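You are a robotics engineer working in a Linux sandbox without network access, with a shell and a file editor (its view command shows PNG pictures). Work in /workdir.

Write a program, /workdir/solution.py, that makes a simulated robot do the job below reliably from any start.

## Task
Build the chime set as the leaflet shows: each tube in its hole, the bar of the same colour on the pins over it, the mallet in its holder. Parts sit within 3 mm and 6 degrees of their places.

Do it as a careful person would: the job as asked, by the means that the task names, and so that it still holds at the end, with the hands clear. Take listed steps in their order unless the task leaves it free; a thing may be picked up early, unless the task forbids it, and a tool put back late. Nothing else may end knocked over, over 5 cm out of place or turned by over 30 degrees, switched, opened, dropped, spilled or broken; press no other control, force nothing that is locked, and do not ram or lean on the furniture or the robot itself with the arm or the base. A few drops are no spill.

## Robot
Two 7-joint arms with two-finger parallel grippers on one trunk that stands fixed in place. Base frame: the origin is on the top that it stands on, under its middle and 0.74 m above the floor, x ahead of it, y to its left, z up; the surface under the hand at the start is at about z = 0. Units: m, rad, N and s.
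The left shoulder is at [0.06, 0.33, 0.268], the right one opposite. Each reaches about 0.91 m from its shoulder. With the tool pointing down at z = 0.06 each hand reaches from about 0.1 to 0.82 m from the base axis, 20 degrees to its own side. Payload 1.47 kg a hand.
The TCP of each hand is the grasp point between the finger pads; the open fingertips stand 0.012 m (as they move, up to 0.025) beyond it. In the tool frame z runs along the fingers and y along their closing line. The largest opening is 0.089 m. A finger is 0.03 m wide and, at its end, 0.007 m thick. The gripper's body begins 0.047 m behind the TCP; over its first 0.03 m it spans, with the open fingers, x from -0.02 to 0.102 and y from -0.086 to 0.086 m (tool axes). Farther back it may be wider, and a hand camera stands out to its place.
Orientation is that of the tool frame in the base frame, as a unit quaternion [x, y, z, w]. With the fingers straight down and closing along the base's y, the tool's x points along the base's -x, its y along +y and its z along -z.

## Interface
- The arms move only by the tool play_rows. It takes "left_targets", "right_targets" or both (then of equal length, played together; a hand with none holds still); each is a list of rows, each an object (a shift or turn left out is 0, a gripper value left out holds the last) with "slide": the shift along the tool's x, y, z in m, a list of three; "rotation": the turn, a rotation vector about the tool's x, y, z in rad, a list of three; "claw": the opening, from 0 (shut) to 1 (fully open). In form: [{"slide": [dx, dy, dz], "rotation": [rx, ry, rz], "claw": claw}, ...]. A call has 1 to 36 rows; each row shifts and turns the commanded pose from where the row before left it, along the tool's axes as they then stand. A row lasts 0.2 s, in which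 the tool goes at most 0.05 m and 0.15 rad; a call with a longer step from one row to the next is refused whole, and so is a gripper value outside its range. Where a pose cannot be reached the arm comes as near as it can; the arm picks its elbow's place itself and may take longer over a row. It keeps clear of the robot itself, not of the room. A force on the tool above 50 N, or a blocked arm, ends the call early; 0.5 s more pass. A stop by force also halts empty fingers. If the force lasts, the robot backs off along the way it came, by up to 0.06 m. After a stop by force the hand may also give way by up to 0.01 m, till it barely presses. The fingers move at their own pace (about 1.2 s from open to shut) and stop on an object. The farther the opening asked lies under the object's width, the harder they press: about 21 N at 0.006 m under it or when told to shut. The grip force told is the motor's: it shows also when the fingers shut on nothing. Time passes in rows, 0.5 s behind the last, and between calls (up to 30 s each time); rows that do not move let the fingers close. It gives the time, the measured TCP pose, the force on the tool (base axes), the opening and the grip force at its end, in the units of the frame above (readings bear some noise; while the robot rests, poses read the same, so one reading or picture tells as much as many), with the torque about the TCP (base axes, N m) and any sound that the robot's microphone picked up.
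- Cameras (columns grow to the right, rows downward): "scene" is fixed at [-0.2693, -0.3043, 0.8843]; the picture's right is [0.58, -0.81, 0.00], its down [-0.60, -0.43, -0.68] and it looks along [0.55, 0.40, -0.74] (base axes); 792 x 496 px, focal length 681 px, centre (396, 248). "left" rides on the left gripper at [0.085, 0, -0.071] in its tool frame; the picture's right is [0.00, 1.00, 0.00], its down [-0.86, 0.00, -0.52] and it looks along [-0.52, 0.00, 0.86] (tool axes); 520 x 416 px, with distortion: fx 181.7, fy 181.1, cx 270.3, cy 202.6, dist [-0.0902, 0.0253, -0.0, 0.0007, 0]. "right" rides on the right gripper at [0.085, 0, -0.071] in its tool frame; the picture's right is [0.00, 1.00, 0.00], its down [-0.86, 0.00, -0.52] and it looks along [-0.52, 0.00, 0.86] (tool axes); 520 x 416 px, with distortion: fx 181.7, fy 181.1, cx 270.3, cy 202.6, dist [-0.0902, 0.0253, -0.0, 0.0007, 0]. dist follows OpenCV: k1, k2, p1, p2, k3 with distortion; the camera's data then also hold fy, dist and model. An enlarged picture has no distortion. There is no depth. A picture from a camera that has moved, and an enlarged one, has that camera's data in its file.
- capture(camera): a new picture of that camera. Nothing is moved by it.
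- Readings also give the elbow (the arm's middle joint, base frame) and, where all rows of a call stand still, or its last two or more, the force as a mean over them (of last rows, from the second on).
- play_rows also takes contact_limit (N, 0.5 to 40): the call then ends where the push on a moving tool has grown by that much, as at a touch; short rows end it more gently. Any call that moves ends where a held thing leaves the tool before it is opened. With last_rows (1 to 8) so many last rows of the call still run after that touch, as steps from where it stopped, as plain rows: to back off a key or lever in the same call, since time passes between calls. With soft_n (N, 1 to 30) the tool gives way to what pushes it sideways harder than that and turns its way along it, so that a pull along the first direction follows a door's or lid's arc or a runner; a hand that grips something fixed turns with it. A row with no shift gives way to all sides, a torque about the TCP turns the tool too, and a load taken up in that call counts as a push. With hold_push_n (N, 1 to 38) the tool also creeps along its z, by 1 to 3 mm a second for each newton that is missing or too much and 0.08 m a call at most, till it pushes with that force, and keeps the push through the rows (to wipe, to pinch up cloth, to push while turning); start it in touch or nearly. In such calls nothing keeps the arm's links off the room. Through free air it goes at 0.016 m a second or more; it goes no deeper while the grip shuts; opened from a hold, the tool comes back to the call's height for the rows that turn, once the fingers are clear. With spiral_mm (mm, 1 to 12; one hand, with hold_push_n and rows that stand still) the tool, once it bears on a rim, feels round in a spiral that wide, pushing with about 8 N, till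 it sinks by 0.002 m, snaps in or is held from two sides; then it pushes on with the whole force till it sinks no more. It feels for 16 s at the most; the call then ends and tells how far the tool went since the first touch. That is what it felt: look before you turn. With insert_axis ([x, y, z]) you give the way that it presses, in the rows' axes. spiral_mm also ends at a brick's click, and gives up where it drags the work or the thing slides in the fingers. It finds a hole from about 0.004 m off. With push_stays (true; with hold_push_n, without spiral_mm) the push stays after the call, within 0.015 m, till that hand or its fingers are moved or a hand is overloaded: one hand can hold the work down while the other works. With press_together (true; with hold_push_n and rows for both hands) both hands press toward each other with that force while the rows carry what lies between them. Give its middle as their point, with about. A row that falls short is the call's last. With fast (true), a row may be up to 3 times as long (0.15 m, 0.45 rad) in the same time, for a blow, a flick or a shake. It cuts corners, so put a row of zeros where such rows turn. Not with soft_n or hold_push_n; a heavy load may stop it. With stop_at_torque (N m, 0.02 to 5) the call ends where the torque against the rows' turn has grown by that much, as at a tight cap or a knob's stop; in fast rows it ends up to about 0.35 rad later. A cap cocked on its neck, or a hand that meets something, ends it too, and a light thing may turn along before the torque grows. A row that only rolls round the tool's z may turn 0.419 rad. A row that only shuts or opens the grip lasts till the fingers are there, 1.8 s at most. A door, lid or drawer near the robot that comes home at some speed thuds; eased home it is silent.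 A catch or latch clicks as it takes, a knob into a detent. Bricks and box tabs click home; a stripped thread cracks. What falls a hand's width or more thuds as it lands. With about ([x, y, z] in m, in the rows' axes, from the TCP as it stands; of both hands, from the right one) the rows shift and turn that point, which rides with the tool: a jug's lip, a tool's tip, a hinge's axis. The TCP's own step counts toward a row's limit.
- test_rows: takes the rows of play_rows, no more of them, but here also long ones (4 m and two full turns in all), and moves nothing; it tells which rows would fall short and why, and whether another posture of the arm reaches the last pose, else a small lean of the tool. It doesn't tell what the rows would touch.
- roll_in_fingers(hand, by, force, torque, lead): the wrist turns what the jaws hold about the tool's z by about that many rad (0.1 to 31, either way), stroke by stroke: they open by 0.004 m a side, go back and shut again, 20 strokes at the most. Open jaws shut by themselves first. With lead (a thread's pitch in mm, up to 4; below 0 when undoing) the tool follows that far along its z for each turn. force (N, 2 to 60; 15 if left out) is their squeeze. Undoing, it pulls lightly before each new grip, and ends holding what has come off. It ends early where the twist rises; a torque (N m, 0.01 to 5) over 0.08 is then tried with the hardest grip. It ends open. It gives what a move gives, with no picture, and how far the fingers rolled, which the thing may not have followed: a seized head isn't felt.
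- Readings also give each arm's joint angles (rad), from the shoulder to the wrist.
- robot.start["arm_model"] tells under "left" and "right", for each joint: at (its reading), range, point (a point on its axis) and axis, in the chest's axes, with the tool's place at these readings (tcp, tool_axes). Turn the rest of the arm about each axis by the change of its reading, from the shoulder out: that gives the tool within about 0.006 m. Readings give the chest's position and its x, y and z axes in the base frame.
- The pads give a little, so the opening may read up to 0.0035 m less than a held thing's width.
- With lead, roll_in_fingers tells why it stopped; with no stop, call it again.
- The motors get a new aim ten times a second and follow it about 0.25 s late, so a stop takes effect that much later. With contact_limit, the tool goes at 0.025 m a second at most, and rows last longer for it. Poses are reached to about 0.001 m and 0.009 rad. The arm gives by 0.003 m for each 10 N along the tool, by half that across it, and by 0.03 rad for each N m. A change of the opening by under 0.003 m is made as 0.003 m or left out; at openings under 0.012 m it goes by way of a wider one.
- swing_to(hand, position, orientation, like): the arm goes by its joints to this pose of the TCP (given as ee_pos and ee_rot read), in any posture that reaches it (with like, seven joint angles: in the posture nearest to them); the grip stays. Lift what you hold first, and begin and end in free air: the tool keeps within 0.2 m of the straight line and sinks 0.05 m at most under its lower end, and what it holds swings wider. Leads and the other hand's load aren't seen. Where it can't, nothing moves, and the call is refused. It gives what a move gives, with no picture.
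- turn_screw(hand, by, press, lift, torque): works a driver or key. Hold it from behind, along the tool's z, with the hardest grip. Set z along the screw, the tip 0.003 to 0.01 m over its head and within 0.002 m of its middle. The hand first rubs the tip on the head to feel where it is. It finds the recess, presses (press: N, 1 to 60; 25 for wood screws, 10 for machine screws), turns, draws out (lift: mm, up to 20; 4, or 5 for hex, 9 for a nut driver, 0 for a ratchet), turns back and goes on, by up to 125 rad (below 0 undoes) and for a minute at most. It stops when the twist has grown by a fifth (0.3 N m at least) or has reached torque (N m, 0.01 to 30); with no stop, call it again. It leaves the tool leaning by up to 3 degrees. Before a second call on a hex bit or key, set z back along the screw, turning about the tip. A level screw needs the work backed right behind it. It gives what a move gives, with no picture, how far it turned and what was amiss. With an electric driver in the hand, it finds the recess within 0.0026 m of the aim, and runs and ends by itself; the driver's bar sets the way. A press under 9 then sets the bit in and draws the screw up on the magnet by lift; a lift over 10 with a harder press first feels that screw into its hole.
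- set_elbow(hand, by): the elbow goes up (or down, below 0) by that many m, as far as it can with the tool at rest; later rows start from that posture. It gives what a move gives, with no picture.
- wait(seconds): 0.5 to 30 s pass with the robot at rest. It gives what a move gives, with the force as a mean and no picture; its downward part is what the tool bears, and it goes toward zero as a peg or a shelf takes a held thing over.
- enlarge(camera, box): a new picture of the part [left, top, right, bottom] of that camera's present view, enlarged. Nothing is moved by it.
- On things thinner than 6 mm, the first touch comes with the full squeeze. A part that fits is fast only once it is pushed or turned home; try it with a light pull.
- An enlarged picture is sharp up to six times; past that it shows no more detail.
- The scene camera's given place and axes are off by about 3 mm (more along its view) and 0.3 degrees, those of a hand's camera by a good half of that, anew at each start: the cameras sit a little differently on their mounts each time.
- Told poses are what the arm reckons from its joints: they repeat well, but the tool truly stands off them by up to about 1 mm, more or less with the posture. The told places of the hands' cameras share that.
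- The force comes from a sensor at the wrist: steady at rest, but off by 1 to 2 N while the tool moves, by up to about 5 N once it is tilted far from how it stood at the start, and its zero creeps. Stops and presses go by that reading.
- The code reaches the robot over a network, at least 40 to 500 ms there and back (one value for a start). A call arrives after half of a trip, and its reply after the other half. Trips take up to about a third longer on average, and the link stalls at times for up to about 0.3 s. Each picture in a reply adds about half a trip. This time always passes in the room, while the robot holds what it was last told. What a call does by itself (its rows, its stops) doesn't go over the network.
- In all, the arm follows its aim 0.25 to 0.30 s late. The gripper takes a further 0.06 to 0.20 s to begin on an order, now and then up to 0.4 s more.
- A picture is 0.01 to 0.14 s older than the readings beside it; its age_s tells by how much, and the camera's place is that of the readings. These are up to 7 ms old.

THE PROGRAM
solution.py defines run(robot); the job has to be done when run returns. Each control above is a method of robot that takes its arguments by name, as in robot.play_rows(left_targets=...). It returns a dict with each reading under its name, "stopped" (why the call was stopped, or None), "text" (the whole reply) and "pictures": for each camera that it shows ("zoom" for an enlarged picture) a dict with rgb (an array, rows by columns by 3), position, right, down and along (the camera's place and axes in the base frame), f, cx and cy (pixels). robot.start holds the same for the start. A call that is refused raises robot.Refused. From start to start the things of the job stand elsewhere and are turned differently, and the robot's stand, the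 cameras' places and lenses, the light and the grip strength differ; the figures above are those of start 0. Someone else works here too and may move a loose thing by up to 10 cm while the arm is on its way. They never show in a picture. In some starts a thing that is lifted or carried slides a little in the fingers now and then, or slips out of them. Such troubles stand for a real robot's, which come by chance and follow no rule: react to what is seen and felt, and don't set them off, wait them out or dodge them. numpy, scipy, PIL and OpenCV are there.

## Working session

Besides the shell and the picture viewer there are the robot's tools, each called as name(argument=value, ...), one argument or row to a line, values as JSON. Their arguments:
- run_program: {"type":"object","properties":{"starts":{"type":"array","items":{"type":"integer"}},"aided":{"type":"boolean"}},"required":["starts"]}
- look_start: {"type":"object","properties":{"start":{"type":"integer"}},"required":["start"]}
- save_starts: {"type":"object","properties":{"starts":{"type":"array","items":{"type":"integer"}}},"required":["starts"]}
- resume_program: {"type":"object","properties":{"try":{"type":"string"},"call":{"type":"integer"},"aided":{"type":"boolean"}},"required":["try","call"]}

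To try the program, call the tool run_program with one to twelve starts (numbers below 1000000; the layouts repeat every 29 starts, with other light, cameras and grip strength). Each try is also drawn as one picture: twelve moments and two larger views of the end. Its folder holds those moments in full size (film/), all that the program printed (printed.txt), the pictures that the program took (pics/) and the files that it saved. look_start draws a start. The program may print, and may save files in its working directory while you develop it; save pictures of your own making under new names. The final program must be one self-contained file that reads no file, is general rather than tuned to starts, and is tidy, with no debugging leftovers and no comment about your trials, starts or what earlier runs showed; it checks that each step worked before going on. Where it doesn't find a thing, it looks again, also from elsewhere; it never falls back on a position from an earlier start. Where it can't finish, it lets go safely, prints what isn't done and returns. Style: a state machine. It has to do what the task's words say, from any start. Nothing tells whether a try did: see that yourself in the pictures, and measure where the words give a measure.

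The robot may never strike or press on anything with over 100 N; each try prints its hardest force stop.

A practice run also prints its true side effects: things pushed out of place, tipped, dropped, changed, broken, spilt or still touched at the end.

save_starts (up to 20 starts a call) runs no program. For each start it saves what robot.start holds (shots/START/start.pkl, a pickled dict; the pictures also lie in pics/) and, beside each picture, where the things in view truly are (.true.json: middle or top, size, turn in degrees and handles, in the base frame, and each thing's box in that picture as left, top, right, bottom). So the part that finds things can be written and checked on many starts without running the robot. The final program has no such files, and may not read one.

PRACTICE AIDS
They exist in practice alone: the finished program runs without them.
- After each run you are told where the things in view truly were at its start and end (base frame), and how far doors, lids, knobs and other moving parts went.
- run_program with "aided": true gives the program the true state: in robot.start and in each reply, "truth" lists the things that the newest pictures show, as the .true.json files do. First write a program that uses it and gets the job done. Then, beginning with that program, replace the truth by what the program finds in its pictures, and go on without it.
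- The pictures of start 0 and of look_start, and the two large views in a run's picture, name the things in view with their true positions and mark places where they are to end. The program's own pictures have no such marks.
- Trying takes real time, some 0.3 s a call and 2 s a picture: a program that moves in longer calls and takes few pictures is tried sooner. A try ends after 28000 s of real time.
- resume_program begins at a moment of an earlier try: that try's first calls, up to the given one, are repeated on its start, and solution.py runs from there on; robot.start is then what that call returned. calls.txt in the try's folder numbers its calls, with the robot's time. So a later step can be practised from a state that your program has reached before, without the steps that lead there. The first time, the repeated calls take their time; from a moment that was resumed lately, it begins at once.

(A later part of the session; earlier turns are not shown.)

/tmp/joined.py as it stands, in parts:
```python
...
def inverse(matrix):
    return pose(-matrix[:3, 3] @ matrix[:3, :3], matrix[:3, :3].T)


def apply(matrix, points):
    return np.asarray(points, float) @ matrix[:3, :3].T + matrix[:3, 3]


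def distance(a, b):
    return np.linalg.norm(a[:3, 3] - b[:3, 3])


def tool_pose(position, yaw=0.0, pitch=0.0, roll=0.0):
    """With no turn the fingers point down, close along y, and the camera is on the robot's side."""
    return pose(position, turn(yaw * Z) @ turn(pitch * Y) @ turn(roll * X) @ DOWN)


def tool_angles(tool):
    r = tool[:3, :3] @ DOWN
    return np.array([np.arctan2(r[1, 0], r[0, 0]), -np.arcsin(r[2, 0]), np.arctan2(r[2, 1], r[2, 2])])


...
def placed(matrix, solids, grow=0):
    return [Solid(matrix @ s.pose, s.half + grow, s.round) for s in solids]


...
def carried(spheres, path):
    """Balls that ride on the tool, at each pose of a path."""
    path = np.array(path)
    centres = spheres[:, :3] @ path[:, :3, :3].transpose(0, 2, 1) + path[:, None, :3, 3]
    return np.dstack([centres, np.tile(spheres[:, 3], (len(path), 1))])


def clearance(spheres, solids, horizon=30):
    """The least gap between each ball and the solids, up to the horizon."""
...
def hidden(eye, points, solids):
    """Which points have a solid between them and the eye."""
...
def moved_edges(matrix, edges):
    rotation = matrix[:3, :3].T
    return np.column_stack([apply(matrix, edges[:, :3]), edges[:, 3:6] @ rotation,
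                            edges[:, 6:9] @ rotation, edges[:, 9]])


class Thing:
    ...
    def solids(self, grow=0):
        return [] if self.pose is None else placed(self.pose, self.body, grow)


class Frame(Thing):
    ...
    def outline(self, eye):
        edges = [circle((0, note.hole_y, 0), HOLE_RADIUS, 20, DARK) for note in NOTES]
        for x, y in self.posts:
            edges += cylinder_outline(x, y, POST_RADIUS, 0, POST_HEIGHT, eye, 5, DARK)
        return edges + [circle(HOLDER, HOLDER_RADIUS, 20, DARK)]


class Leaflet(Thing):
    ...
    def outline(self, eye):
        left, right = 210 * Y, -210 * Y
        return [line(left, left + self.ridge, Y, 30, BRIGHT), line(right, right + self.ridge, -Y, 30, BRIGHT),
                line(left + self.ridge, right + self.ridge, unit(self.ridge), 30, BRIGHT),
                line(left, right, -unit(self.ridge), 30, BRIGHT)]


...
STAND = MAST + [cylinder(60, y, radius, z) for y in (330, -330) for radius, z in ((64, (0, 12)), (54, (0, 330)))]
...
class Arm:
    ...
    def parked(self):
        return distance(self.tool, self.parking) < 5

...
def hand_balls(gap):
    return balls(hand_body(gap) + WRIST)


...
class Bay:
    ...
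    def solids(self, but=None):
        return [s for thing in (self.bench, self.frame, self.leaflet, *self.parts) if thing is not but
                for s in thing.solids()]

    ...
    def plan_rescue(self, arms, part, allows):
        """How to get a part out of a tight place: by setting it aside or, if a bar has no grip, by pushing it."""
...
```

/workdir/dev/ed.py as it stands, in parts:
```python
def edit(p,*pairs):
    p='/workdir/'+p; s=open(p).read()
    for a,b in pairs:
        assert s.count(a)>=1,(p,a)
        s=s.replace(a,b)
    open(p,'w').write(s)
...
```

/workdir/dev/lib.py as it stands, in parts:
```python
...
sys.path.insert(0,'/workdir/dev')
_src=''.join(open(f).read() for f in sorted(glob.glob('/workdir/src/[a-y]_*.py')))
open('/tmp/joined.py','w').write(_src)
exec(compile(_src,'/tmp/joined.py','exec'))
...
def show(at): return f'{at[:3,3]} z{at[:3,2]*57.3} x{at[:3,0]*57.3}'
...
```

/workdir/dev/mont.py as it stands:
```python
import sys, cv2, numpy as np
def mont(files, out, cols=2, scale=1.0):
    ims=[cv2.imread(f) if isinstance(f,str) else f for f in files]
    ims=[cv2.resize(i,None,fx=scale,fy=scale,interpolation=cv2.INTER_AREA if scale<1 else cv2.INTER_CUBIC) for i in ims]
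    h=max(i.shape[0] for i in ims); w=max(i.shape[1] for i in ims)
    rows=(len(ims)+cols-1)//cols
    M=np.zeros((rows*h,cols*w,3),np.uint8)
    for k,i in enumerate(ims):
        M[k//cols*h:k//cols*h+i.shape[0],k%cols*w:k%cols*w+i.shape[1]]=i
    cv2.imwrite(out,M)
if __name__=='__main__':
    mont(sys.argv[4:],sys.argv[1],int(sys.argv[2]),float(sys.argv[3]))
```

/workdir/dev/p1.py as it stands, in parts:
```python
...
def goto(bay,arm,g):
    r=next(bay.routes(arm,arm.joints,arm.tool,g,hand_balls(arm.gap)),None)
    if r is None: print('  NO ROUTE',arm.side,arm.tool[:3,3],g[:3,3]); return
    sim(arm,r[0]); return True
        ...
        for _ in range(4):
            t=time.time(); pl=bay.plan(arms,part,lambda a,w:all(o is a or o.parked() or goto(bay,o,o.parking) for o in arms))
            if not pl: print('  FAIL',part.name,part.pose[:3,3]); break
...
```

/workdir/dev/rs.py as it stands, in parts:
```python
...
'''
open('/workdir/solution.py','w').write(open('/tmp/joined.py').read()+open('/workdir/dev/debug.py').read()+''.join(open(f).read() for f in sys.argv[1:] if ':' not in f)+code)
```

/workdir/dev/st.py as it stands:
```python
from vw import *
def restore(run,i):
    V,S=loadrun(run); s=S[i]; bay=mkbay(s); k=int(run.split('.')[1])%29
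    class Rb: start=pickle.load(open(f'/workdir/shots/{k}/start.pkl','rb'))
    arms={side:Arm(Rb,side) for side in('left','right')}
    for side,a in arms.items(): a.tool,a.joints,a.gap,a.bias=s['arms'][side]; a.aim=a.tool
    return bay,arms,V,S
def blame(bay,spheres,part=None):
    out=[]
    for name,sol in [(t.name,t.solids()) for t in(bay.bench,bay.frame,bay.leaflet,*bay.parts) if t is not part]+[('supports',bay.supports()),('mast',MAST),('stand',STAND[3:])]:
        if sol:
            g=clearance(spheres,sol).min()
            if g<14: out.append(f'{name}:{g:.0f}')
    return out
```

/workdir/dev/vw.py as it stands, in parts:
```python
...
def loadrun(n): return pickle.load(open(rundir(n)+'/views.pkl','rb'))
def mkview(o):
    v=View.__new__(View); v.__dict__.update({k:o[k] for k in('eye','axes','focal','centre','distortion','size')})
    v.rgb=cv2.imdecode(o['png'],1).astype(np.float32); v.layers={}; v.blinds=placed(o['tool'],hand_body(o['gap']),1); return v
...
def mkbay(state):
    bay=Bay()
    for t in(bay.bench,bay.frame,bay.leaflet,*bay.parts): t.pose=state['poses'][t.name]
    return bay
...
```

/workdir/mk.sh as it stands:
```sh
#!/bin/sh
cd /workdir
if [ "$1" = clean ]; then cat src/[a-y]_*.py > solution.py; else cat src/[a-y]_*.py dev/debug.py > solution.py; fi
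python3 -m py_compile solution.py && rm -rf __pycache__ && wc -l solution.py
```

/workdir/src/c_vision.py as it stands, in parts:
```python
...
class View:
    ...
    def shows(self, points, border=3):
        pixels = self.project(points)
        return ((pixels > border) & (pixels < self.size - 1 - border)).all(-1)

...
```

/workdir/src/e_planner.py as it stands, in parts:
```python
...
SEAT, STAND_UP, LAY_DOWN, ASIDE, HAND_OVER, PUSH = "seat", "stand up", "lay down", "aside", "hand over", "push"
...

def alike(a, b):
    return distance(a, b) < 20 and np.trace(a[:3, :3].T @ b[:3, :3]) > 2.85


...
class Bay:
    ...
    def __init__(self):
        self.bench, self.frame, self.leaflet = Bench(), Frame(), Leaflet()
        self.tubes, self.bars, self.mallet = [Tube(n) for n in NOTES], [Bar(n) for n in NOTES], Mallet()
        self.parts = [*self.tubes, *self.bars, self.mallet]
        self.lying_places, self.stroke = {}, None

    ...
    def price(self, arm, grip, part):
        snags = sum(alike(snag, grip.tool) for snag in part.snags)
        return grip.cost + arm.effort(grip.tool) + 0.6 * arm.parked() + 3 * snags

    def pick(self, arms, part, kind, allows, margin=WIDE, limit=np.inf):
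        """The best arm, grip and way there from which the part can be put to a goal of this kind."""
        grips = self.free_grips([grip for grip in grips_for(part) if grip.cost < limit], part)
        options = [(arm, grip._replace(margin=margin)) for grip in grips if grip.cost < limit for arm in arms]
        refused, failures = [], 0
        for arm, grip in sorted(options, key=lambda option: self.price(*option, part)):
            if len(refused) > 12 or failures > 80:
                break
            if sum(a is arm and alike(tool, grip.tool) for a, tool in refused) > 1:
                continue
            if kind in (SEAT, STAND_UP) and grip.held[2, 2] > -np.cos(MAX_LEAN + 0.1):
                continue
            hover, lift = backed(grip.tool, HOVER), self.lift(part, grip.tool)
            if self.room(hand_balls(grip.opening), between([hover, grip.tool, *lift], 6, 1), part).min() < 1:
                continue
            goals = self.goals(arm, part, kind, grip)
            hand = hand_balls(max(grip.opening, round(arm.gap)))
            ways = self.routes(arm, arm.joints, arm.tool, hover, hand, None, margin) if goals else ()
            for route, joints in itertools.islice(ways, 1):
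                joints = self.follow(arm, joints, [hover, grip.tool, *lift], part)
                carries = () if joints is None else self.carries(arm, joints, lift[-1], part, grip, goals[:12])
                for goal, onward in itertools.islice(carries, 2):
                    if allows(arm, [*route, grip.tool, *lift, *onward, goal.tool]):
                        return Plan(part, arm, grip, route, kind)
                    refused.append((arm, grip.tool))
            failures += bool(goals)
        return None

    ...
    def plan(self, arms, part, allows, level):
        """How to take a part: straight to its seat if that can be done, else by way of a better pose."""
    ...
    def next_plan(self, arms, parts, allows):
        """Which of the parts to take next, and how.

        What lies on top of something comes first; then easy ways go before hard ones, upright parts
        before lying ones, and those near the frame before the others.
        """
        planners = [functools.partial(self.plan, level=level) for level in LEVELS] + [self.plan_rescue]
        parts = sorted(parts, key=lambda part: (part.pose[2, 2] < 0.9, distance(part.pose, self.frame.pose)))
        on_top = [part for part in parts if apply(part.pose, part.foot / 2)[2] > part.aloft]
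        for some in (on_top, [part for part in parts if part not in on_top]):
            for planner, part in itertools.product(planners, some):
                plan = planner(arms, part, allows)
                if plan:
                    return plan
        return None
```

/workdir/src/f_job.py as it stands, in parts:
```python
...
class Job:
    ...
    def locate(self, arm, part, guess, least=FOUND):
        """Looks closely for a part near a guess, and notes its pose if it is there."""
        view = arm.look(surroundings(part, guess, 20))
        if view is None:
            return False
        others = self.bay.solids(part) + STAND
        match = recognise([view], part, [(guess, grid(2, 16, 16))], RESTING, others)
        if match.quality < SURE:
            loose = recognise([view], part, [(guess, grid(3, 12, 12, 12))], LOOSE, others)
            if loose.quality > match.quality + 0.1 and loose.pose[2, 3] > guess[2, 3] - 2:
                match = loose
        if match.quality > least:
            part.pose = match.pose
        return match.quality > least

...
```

```bash
cd /workdir; grep -n -A200 "state 6" runs/030_start112/log.txt | grep -v " fit " | cut -c1-250 | sed -E 's/hand would fall short: row [0-9, ]*//; s/; another posture.*//' | awk '{k=substr($0,18,200); sub(/^[^A-Za-z]*/,"",k); if(k in s) next; s[k]=1; print}' | head -60; cd dev; python vw.py 30.138 34 33
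```

```text
242:[ 486  306]   state 6
243-[ 499  306]     NOT ALLOWED left [ 190.8 -126.1   65.8] [  0 -60   0] left (row 2: the arm would meet the other arm; short by 0.064 m and 0.122 rad
244-[ 508  306]     NOT ALLOWED left [ 225.8 -126.    65.8] [  0 -60   0] left (row 2: the arm would meet the other arm; short by 0.064 m and 0.122 rad
245-[ 514  318]     play left n19  -> [279.3 478.  339.2] [-89.9  -0.2  -0.2] gap38.0 F[ 0.3  0.  -0.2] q[ 0.  -0.8 -0.4  2.3 -0.3  1.6  1.3] 
246-[ 518  318]     NOT ALLOWED right [ 225.6 -216.1   65.8] [120 -60   0] right (row 4: the arm would meet the robot's body; short by 0.072 m and 0.0 rad
247-[ 521  318]     NOT ALLOWED right [ 225.6 -251.1   65.8] [120 -60   0] right (row 4: the arm would meet the robot's body; short by 0.072 m and 0.0 rad
248-[ 526  318]     NOT ALLOWED right [ 249.  -149.2   65.8] [-90  60   0] right (row 7: the arm would meet the robot's body; short by 0.139 m and 0.0 rad
249-[ 532  318]     NOT ALLOWED right [ 225.6 -181.1   65.8] [-60  60   0] right (row 7: the arm would meet the robot's body; short by 0.139 m and 0.0 rad
250-[ 538  318]     NOT ALLOWED right [ 205.8 -216.8   69.4] [-60 -60   0] right (row 5: joint 2, 4 at its end (1 is at the shoulder); short by 0.019 m and 0.0 rad
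251-[ 541  318]     NOT ALLOWED right [ 205.8 -181.8   69.4] [-60 -60   0] right (row 5: joint 2, 4 at its end (1 is at the shoulder); short by 0.019 m and 0.0 rad
252-[ 543  318]     NOT ALLOWED right [ 197.5 -126.1   69.4] [180  60   0] right (row 3: joint 2, 4 at its end (1 is at the shoulder); short by 0.017 m and 0.0 rad
253-[ 545  318]     NOT ALLOWED right [ 232.5 -126.    69.4] [180  60   0] right (row 3: joint 2, 4 at its end (1 is at the shoulder); short by 0.017 m and 0.0 rad
254-[ 549  318]     NOT ALLOWED left [ 222.3 -181.8   69.4] [60 60  0] left (row 4: the arm is stretched; short by 0.01 m and 0.052 rad
255-[ 553  318]     NOT ALLOWED left [ 222.2 -146.8   69.4] [60 60  0] left (row 4: the arm is stretched; short by 0.01 m and 0.052 rad
256-[ 559  318]     NOT ALLOWED right [ 235.9 -118.5   73.8] [-30 -38   0] right (row 6: the arm would meet the robot's body; short by 0.009 m and 0.0 rad
257-[ 562  318]     NOT ALLOWED right [ 201.  -188.5   73.8] [-30 -38   0] right (row 6: the arm would meet the robot's body; short by 0.009 m and 0.0 rad
258-[ 577  318]     NOT ALLOWED right [ 198.8 -126.1   37.1] [180  60   0] right (row 4: the arm would meet the robot's body; short by 0.055 m and 0.0 rad
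259-[ 579  318]     NOT ALLOWED right [ 233.8 -126.    37.1] [180  60   0] right (row 4: the arm would meet the robot's body; short by 0.055 m and 0.0 rad
260-[ 583  318]     NOT ALLOWED right [ 196.4 -126.1   76.9] [180  37   0] right (row 3: joint 2, 4 at its end (1 is at the shoulder); short by 0.075 m and 0.0 rad
261-[ 585  318]     NOT ALLOWED right [ 231.4 -126.    76.9] [180  37   0] right (row 3: joint 2, 4 at its end (1 is at the shoulder); short by 0.075 m and 0.0 rad
262-[ 602  318]     NOT ALLOWED left [ 214.  -148.4   44.5] [-90  -3   0] left (row 4: the arm would meet the other arm; short by 0.23 m and 0.0 rad
263-[ 608  318]     NOT ALLOWED left [ 214.  -148.4   44.5] [90  3  0] left (row 6: the arm would meet the other arm; short by 0.236 m and 0.0 rad
264-[ 610  318]     NOT ALLOWED right [ 214.  -144.7   44.3] [-90 -26   0] right (row 6: the arm would meet the robot's body; short by 0.005 m and 0.0 rad
265-[ 614  318]     NOT ALLOWED left [ 214.  -147.3   44.4] [-90 -11   0] left (row 4: the arm would meet the other arm; short by 0.218 m and 0.0 rad
266-[ 616  318]     NOT ALLOWED right [ 214.  -146.    44.4] [-90 -18   0] right (row 5: the arm would meet the robot's body; short by 0.004 m and 0.0 rad
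267-[ 622  318]     NOT ALLOWED left [ 214.  -147.3   44.4] [90 11  0] left (row 6: the arm would meet the other arm; short by 0.218 m and 0.0 rad
268-[ 628  318]     NOT ALLOWED left [ 214.  -144.7   44.3] [90 26  0] left (row 6: the arm would meet the other arm; short by 0.121 m and 0.0 rad
269-[ 633  318]     NOT ALLOWED right [ 214.  -147.2   44.4] [90 11  0] right (row 7: joint 4 at its end (1 is at the shoulder); short by 0.01 m and 0.0 rad
270-[ 639  318]     NOT ALLOWED right [ 214.  -146.    44.4] [90 18  0] right (row 8: the arm would meet the robot's body; short by 0.004 m and 0.0 rad
271-[ 641  318]     NOT ALLOWED right [ 214.  -148.4   44.5] [-90  -3   0] right (row 5: the arm would meet the robot's body; short by 0.007 m and 0.0 rad
272-[ 644  318]     NOT ALLOWED left [ 214.  -143.3   44.1] [90 33  0] left (row 8: the arm would meet the robot's body; short by 0.004 m and 0.0 rad
273-[ 647  318]     NOT ALLOWED right [ 214.  -149.6   44.5] [-90   4   0] right (row 5: joint 2, 4 at its end (1 is at the shoulder); short by 0.016 m and 0.0 rad
274-[ 652  318]     NOT ALLOWED right [ 214.  -149.6   44.5] [90 -4  0] right (row 7: joint 2, 4 at its end (1 is at the shoulder); short by 0.018 m and 0.0 rad
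275-[ 652  318]   no easy plan yellow tube [ 125.3 -250.5   15.9] z[-57.2  -0.2   3.2] yaw0.2 165.6s
276-[ 668  318]     NOT ALLOWED left [ 190.8 -126.1   65.8] [  0 -60   0] left (row 5: the arm would meet the other arm; short by 0.013 m and 0.0 rad
277-[ 677  318]     NOT ALLOWED left [ 225.8 -126.    65.8] [  0 -60   0] left (row 5: the arm would meet the other arm; short by 0.013 m and 0.0 rad
295-[ 759  318]   NO PLAN yellow tube [ 125.3 -250.5   15.9] z[-57.2  -0.2   3.2] yaw0.2 106.9s
315-[ 859  318]   NO PLAN yellow tube [ 125.3 -250.5   15.9] z[-57.2  -0.2   3.2] yaw0.2 100.3s
316-[ 864  318]     NOT ALLOWED right [ 266.7 -126.1   45.8] [-180  -33    0] right (row 6: the arm would meet the robot's body; short by 0.005 m and 0.0 rad
317-[ 866  318]     NOT ALLOWED right [ 196.7 -161.1   45.8] [-180  -33    0] right (row 6: the arm would meet the robot's body; short by 0.005 m and 0.0 rad
318-[ 869  318]     NOT ALLOWED left [ 191.5 -126.1   46.1] [-180   -3    0] left (row 4: the arm would meet the other arm; short by 0.23 m and 0.0 rad
319-[ 872  318]     NOT ALLOWED left [ 226.5 -126.1   46.1] [-180   -3    0] left (row 4: the arm would meet the other arm; short by 0.23 m and 0.0 rad
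320-[ 875  318]     NOT ALLOWED left [ 191.5 -126.1   46.1] [0 3 0] left (row 6: the arm would meet the other arm; short by 0.236 m and 0.0 rad
321-[ 879  318]     NOT ALLOWED left [ 226.5 -126.1   46.1] [0 3 0] left (row 6: the arm would meet the other arm; short by 0.236 m and 0.0 rad
322-[ 881  318]     NOT ALLOWED right [ 262.7 -123.9   46. ] [179 -11   8] right (row 5: joint 4 at its end (1 is at the shoulder); short by 0.01 m and 0.0 rad
323-[ 882  318]     NOT ALLOWED right [ 192.7 -193.9   46. ] [179 -11   8] right (row 5: joint 4 at its end (1 is at the shoulder); short by 0.01 m and 0.0 rad
324-[ 885  318]     NOT ALLOWED left [ 195.3 -126.1   45.9] [-180  -26    0] left (row 6: the arm would meet the robot's body; short by 0.005 m and 0.0 rad
325-[ 887  318]     NOT ALLOWED left [ 230.3 -126.1   45.9] [-180  -26    0] left (row 6: the arm would meet the robot's body; short by 0.005 m and 0.0 rad
326-[ 891  318]     NOT ALLOWED left [ 195.3 -126.1   45.9] [ 0 26  0] left (row 6: the arm would meet the other arm; short by 0.121 m and 0.0 rad
327-[ 895  318]     NOT ALLOWED left [ 230.3 -126.1   45.9] [ 0 26  0] left (row 6: the arm would meet the other arm; short by 0.121 m and 0.0 rad
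328-[ 899  318]     NOT ALLOWED right [ 195.3 -158.9   45.8] [-3 26 -8] right (row 8: the arm would meet the robot's body; short by 0.005 m and 0.0 rad
329-[ 902  318]     NOT ALLOWED right [ 195.3 -193.9   45.8] [-3 26 -8] right (row 8: the arm would meet the robot's body; short by 0.005 m and 0.0 rad
330-[ 902  318]   NO PLAN to rescue yellow tube
331-[ 902  318]   HUNT yellow tube [ 125.3 -250.5   15.9]
332-[ 905  418]     play right n10  -> [ 234.3 -300.1  301.5] [89.8  0.   0.2] gap38.4 F[ 0.3 -0.1  0.1] q[-0.1 -1.1  0.1  2.6  0.1  1.6  1.6] 
333-[ 909  422]     play right n16  -> [ 273.7 -360.4  300.4] [179.8  -0.   -0.2] gap38.4 F[0.2 0.  0.1] q[ 0.5 -1.  -0.4  2.5 -0.3  1.6  0.3] 
334-[ 912  426]     play right n10  -> [ 273.2 -140.3  300.2] [-179.7    0.2    0.1] gap38.4 F[ 0.  -0.4 -0.1] q[ 0.6 -0.7  0.1  2.4  0.   1.4  0.7] 
335-[ 916  431]     play right n16  -> [ 233.7 -200.3  300. ] [-90.1   0.1  -0.1] gap38.4 F[ 0.2 -0.2  0. ] q[ 1.  -1.  -0.2  2.5 -0.2  1.6 -0.7] 
338-[ 946  453]     play right n14  -> [ 273.2 -139.9  300.1] [180.   -0.1   0. ] gap38.4 F[-0.2 -0.3 -0.1] q[ 0.6 -0.7  0.1  2.4  0.   1.4  0.7] 
339-[ 949  457]     play right n10  -> [ 273.8 -360.3  300.5] [-179.9   -0.     0.1] gap38.4 F[ 0.2 -0.2  0. ] q[ 0.5 -1.  -0.3  2.5 -0.3  1.6  0.3] 
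```

View /workdir/view/m1.png

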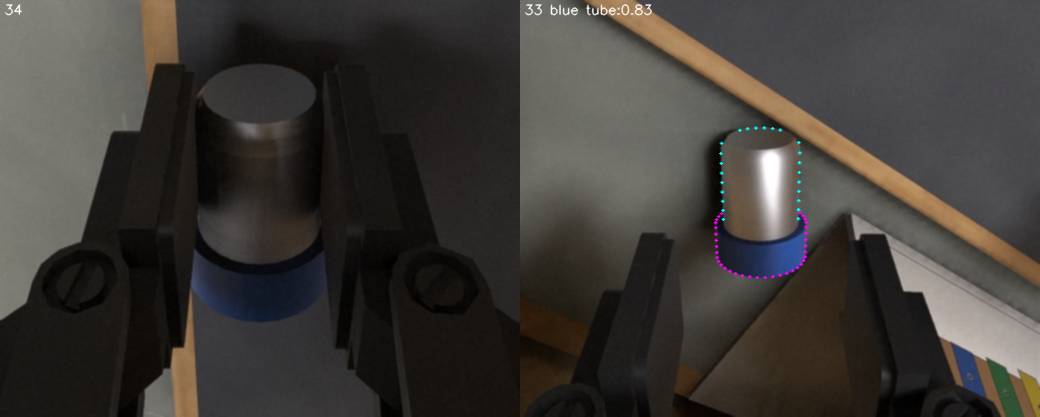

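```bash
cd /workdir; for d in runs/*_start25; do echo $d; [ -f $d/log.txt ] && grep -E "(plan|PLAN) yellow tube" $d/log.txt | cut -c1-150; done; cd dev; cat > q4.py <<'E'
from st import *
V,S=loadrun('030.138'); bay=mkbay(S[4]); part=bay.tubes[4]
o=V[33]; P=o['fits'][-1][1]; print(P)
T=tool_pose((400.8,-122.8,34.5),*np.radians([35.7,2.3,7.6]))
held=inverse(T)@P; v=mkview(V[34]); at=V[34]['tool']@held; print(held)
E_=moved_edges(at,np.vstack(part.outline(apply(inverse(at),v.eye)))); print(len(E_))
for name,sol in(('self',placed(at,part.body)),('blinds',v.blinds),('others',bay.solids(part))): print(name,''.join(str(int(h)) for h in hidden(v.eye,E_[:,:3],sol)))
print('kinds ',''.join(str(int(k)) for k in E_[:,9])); print(v.shows(E_[:,:3]).all())
E
python q4.py
```

```text
runs/016_start25
[ 458  345]   NO PLAN yellow tube [ 125.2 -249.4   15.8] z[-57.2   0.1   3.3] yaw-0.1 46.8s
[ 508  374]   plan yellow tube left lay down at[ 136.  -249.6   32.3] [180 -26   0] w30/42 c0.9 38.5s
[ 552  437]   plan yellow tube right stand up at[ 184.7 -125.5   44.2] [-180   27    0] w30/42 c0.9 15.9s
[ 587  476]   plan yellow tube right seat at[ 212.5 -195.9   81. ] [-135    0    0] w30/42 c0.0 1.3s
[[   0.45   -0.35    0.82  425.19]
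 [  -0.55    0.62    0.57 -101.63]
 [  -0.7    -0.7     0.08   16.27]
 [   0.      0.      0.      1.  ]]
[[ -0.08  -0.1   -0.99 -32.86]
 [ -0.79   0.61   0.     0.7 ]
 [  0.6    0.79  -0.13  17.17]
 [  0.     0.     0.     1.  ]]
77
self 00000000000000000000000000000000111111111111100000000000000000000011111111110
blinds 11111111111000111111111110111111000000000000111110000000011111111000000000011
others 00000000000000000000000000000000000000000000000000000000000000000000000000000
kinds  33333333333333333333333333333333333333333333333330000000000000000000000000000
True
```

```bash
cd /workdir/dev; cat p7.py | head -30; cat > /tmp/e.py <<'E'
import sys; sys.path.insert(0,'/workdir/dev')
from ed import *
edit('src/e_planner.py',
("""def alike(a, b):
    return distance(a, b) < 20 and np.trace(a[:3, :3].T @ b[:3, :3]) > 2.85
""","""def alike(a, b, angle):
    return distance(a, b) < 20 and np.trace(a[:3, :3].T @ b[:3, :3]) > 3 - angle ** 2
"""),
("alike(snag, grip.tool) for","alike(snag, grip.tool, 0.4) for"),
("""        refused, failures = [], 0
        for arm, grip in sorted(options, key=lambda option: self.price(*option, part)):
            if len(refused) > 12 or failures > 80:
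                break
            if sum(a is arm and alike(tool, grip.tool) for a, tool in refused) > 1:
                continue
""","""        patience = 90
        for arm, grip in sorted(options, key=lambda option: self.price(*option, part)):
            failed = self.failed.setdefault((arm, kind, margin), [])
            if patience < 0:
                break
            if sum(alike(tool, grip.tool, 0.2) for tool in failed) > 2:
                continue
"""),
("""                    refused.append((arm, grip.tool))
            failures += bool(goals)
""","""                    failed.append(grip.tool)
                    patience -= 2
            if goals:
                failed.append(grip.tool)
                patience -= 1
"""),
("self.lying_places, self.stroke = {}, None","self.lying_places, self.failed, self.stroke = {}, {}, None"),
("""        planners = [functools""","""        self.failed = {}
        planners = [functools"""))
edit('src/f_job.py',
("""        if view is None:
            return self.align
""","""        if view is None and goal.kind in (SEAT, HAND_OVER):
            self.entries += 4
            return self.align
"""))
edit('dev/p1.py',("bay.plan(arms,part,","bay.next_plan(arms,[part],"))
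E
python /tmp/e.py; time python p7.py 2>&1 | tail -20
```

```text
from p6 import *
def cases():
    for c in CASES: yield c,case(*c)
    for run,i,k in (('18.22',14,4),('25.14',-5,3),('18.8',-3,4)):
        bay,arms,V,S=restore(run,i); yield run,(bay,list(arms.values()),bay.bars[k])
for c,(bay,A,bar) in cases():
    t=time.time(); B=inverse(bay.bench.pose); yes=lambda a,w:True
    p=bay.plan(A,bar,yes) or bay.plan_rescue(A,bar,yes)
    print(c,(B@bar.pose)[:3,3],p and (p.arm.side,p.kind,p.grip.opening,(B@p.grip.tool)[:3,3],np.degrees(tool_angles(p.grip.tool)).round(),round(p.grip.cost,1),bay.stroke),f'{time.time()-t:.0f}s')
Traceback (most recent call last):
  File "/workdir/dev/p7.py", line 8, in <module>
    p=bay.plan(A,bar,yes) or bay.plan_rescue(A,bar,yes)
      ~~~~~~~~^^^^^^^^^^^
TypeError: Bay.plan() missing 1 required positional argument: 'level'
real	0m0.471s
user	0m0.567s
sys	0m0.095s
```

```bash
cd /workdir/dev; sed -i 's/p=bay.plan(A,bar,yes) or bay.plan_rescue(A,bar,yes)/p=bay.next_plan(A,[bar],yes)/' p7.py; (time python p7.py > /tmp/p7.out 2>&1) 2>&1 | grep real & (time python p1.py $(seq 0 28) > /tmp/p1.out 2>&1) 2>&1 | grep real; wait; cut -c1-170 /tmp/p7.out; grep -c start /tmp/p1.out; grep -E "FAIL|NO ROUTE|Error" /tmp/p1.out
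```

```text
real	1m14.520s
real	1m22.533s
('25.17', 'blue bar', -3) [  0.08 115.88  99.65] ('left', 'push', 0, array([ 72.06, 120.17, 119.14]), array([90., -0.,  0.]), np.float64(2.1), array([-52.  ,  -0.21,  -0.
('25.20', 'blue bar', -3) [-1.18 20.17 98.02] ('left', 'push', 31, array([ 78.69,  -1.58, 121.44]), array([-0., -0.,  0.]), np.float64(2.2), array([-52.  ,   0.33,  -0.  
('25.26', 'green bar', -4) [  1.57 116.51  94.09] ('left', 'push', 31, array([ 84.63, 137.32, 116.05]), array([ 1., -0.,  0.]), np.float64(1.2), array([-51.99,  -1.21,  -
('25.26', 'green bar', 1) [  1.48 116.72  94.21] ('right', 'seat', 38, array([ 69.91, 116.7 , 114.58]), array([ 1., -0.,  5.]), np.float64(9.5), None) 2s
('25.14', 'red bar', 0) [ -1.85 112.01  98.75] ('left', 'seat', 38, array([-82.06, 117.35, 113.74]), array([174., -13.,  25.]), np.float64(10.7), None) 4s
18.22 [  2.59 153.21  22.2 ] ('left', 'push', 0, array([ 74.58, 160.85,  47.23]), array([-90.,  -0.,   0.]), np.float64(0.9), array([-52.  ,  -0.16,  -0.  ])) 10s
25.14 [ -0.43 152.18  22.8 ] None 37s
18.8 [   1.53 -115.42   96.81] ('left', 'push', 60, array([  81.65, -148.62,  114.68]), array([ 0., -0.,  0.]), np.float64(0.3), array([-52.  ,  -0.14,  -0.  ])) 4s
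5
AssertionError
```

```bash
cd /workdir/dev; tail -12 /tmp/p1.out | cut -c1-200; mkdir -p /tmp/old && cp *.py /tmp/old/ && cd /tmp/old && sed -i "s#/workdir/src/#/tmp/src_029/#; s#sys.path.insert(0,'/workdir/dev')##; s#/tmp/joined.py#/tmp/joined_old.py#g" lib.py && cat > q.py <<'E'
from st import *
bay,arms,V,S=restore('25.14',-5); A=list(arms.values()); bar=bay.bars[3]; yes=lambda a,w:True
p=bay.plan(A,bar,yes) or bay.plan_rescue(A,bar,yes); print(p and (p.kind,p.grip.cost,p.grip.tool,bay.stroke))
B=inverse(bay.bench.pose)
for b in bay.bars: print(b.name,None if b.pose is None else show(B@b.pose))
E
python q.py
```

```text
  blue tube    left  seat     at[ 215. -111.   65.] [120   0   0] w30/42 gap10.0 c0.0 -> [285.  99. 116.] [165   0   0] h186 q[-1.6 -0.3  2.8  2.2  0.1  0.6  0.1] 0.8s
  green bar    left  seat     at[285. 413.  45.] [180   0   0] w26/38 gap1.8 c1.7 -> [285. 144. 127.] [180   0   0] h155 q[-2.8  0.6  2.2  3.  -0.8  0.7  0.2] 0.5s
  orange bar   left  seat     at[285. 374.  44.] [180   0  14] w26/38 gap2.1 c5.1 -> [285. 239. 130.] [180   0  14] h154 q[-2.6  0.7  1.9  3.  -0.7  0.7  0.1] 2.0s
  red bar      left  seat     at[285. 457.  45.] [180   0   0] w26/38 gap1.8 c1.7 -> [285. 279. 127.] [180   0   0] h155 q[-3.2  0.4  2.5  3.  -0.4  0.5 -0.2] 0.4s
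Traceback (most recent call last):
  File "/workdir/dev/p1.py", line 48, in <module>
    sim(a,route+[goal.tool]); part.pose=bay.seat(part) if pl.kind==SEAT else goal.tool@g.held
    ~~~^^^^^^^^^^^^^^^^^^^^^
  File "/workdir/dev/p1.py", line 26, in sim
    f=arm.follow(arm.joints,[arm.tool]+w); assert f is not None
                                                  ^^^^^^^^^^^^^
AssertionError
None
red bar [  0.3   90.47 108.97] z[ 0.2  -0.53 57.3 ] x[-57.3  -0.1   0.2]
orange bar [ -1.36 181.3   27.02] z[ 0.01  0.   57.3 ] x[57.3   0.34 -0.01]
yellow bar [ -0.32  -0.17 108.9 ] z[ 0.28 -0.01 57.3 ] x[57.3   0.43 -0.28]
green bar [ -0.43 152.18  22.8 ] z[ -0.07 -25.5   51.31] x[-57.3   -0.34  -0.24]
blue bar [ -0.04 -88.67 108.86] z[ 0.24  0.13 57.3 ] x[57.3   0.49 -0.24]
```

```bash
cd /workdir/dev; (for k in $(seq 5 16); do python p1.py $k 2>&1; done > /tmp/p1a.out) & (for k in $(seq 17 28); do python p1.py $k 2>&1; done > /tmp/p1b.out); wait; cat /tmp/p1a.out /tmp/p1b.out | grep -E "^start|FAIL|NO ROUTE|Error" | tr '\n' ' ' | cut -c1-900; cat > q5.py <<'E'
from st import *
from p1 import goto
bay,arms,V,S=restore('30.112',6); A=list(arms.values()); part=bay.tubes[2]
n=[0]
def al(a,w):
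    for o in A:
        if o is not a and not o.parked(): goto(bay,o,o.parking)
    g=min((t for t in w if t[2,3]<50),key=lambda t:t[0,3]); n[0]+=1
    print(a.side,g[:3,3].round(),np.degrees(tool_angles(g)).round(),'->',w[-1][:3,3].round(),clearance(carried(hand_balls(40),[g]),STAND,60).min().round()); return False if g[0,3]<170 and g[1,3]<-235 else a.side=='left'
t=time.time(); bay.next_plan(A,[part],al); print(n,time.time()-t)
E
python q5.py | uniq -w 45 | head -70
```

```text
start 5 start 6 start 7 start 8 start 9 start 10 start 11 start 12 start 13 start 14 start 15 start 16 start 17 start 18 start 19 start 20 start 21 start 22 start 23 start 24 start 25 start 26 start 27 start 28 
left [ 131. -242.   37.] [-168.   24.   25.] -> [ 191. -126.   66.] 8.0
right [ 131. -242.   37.] [-168.   24.   25.] -> [ 226. -216.   66.] 8.0
right [ 131. -242.   37.] [ 12. -24. -25.] -> [ 249. -149.   66.] 8.0
right [ 214. -153.   44.] [-90.  27.  -0.] -> [ 206. -217.   69.] 60.0
right [ 214. -153.   44.] [ 90. -27.   0.] -> [ 198. -126.   69.] 60.0
left [ 214. -153.   44.] [ 90. -27.   0.] -> [ 222. -182.   69.] 60.0
left [ 132. -250.   32.] [-180.   -3.    0.] -> [ 214. -148.   44.] 10.0
left [ 132. -250.   32.] [0. 3. 0.] -> [ 214. -148.   44.] 10.0
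right [ 136. -250.   32.] [-180.  -26.    0.] -> [ 214. -145.   44.] 13.0
left [ 133. -250.   32.] [-180.  -11.    0.] -> [ 214. -147.   44.] 13.0
right [ 134. -250.   32.] [-180.  -18.    0.] -> [ 214. -146.   44.] 13.0
left [ 133. -250.   32.] [ 0. 11.  0.] -> [ 214. -147.   44.] 9.0
left [ 131. -248.   32.] [-179.    4.    8.] -> [ 214. -150.   44.] 10.0
left [ 131. -248.   32.] [ 1. -4. -8.] -> [ 214. -150.   44.] 10.0
left [ 134. -250.   32.] [-180.  -18.    0.] -> [ 214. -146.   44.] 13.0
left [ 134. -250.   32.] [ 0. 18.  0.] -> [ 214. -146.   44.] 10.0
left [ 136. -250.   32.] [ 0. 26.  0.] -> [ 214. -145.   44.] 13.0
right [ 133. -246.   32.] [178. -10.  15.] -> [ 214. -147.   44.] 15.0
left [ 132. -246.   32.] [-180.   -3.   15.] -> [ 214. -148.   44.] 15.0
left [ 131. -246.   32.] [  2.  -4. -15.] -> [ 214. -150.   44.] 16.0
left [ 133. -246.   32.] [178. -10.  15.] -> [ 214. -147.   44.] 15.0
right [ 133. -248.   32.] [-1. 11. -8.] -> [ 214. -147.   44.] 14.0
left [ 137. -250.   32.] [ 0. 33.  0.] -> [ 214. -143.   44.] 14.0
left [ 133. -246.   32.] [ -2.  10. -15.] -> [ 214. -147.   44.] 15.0
right [ 133. -246.   32.] [ -2.  10. -15.] -> [ 214. -147.   44.] 15.0
right [ 131. -246.   32.] [-178.    4.   15.] -> [ 214. -150.   44.] 16.0
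left [ 138. -250.   32.] [ 0. 41.  0.] -> [ 214. -142.   44.] 16.0
right [ 131. -246.   32.] [  2.  -4. -15.] -> [ 214. -150.   44.] 16.0
left [ 129. -246.   32.] [-176.   11.   15.] -> [ 214. -151.   44.] 10.0
left [ 133. -246.   32.] [ -2.  10. -15.] -> [ 214. -147.   44.] 15.0
right [ 135. -245.   35.] [176. -18.  16.] -> [ 214. -145.   48.] 20.0
right [ 137. -245.   35.] [174. -25.  17.] -> [ 214. -143.   48.] 21.0
right [ 139. -245.   35.] [171. -32.  18.] -> [ 214. -141.   47.] 23.0
right [ 139. -256.   35.] [-171.  -32.  -18.] -> [ 214. -141.   47.] 13.0
left [ 165. -250.   35.] [-180.   -3.    0.] -> [ 214. -115.   47.] 33.0
left [ 163. -250.   34.] [-180.    4.    0.] -> [ 214. -117.   45.] 15.0
left [ 135. -245.   35.] [176. -18.  16.] -> [ 214. -145.   48.] 20.0
left [ 165. -250.   35.] [0. 3. 0.] -> [ 214. -115.   47.] 11.0
left [ 163. -250.   34.] [ 0. -4.  0.] -> [ 214. -117.   45.] 9.0
right [ 137. -256.   35.] [-174.  -25.  -17.] -> [ 214. -143.   48.] 13.0
right [ 134. -242.   35.] [ -3.  10. -23.] -> [ 214. -146.   48.] 21.0
left [ 130. -242.   35.] [  3.  -4. -23.] -> [ 214. -150.   48.] 20.0
left [ 168. -250.   36.] [ 0. 11.  0.] -> [ 214. -112.   48.] 15.0
left [ 128. -243.   35.] [-174.   11.   23.] -> [ 214. -152.   48.] 16.0
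right [ 165. -248.   35.] [-180.   -3.    7.] -> [ 214. -115.   47.] 42.0
right [ 130. -242.   35.] [-177.    4.   23.] -> [ 214. -150.   48.] 20.0
left [ 137. -245.   35.] [ -6.  25. -17.] -> [ 214. -143.   48.] 21.0
right [ 135. -256.   35.] [-176.  -18.  -16.] -> [ 214. -145.   48.] 9.0
left [ 134. -244.   38.] [  6. -18. -16.] -> [ 214. -146.   51.] 9.0
right [ 130. -242.   35.] [  3.  -4. -23.] -> [ 214. -150.   48.] 20.0
left [ 162. -248.   32.] [-178.   12.    8.] -> [ 214. -119.   44.] 21.0
left [ 162. -248.   32.] [  2. -12.  -8.] -> [ 214. -119.   44.] 18.0
left [ 171. -250.   36.] [ 0. 18.  0.] -> [ 214. -109.   48.] 21.0
[58] 16.15932059288025
```

```bash
cd /workdir; ./mk.sh
```

```text
1936 solution.py
```

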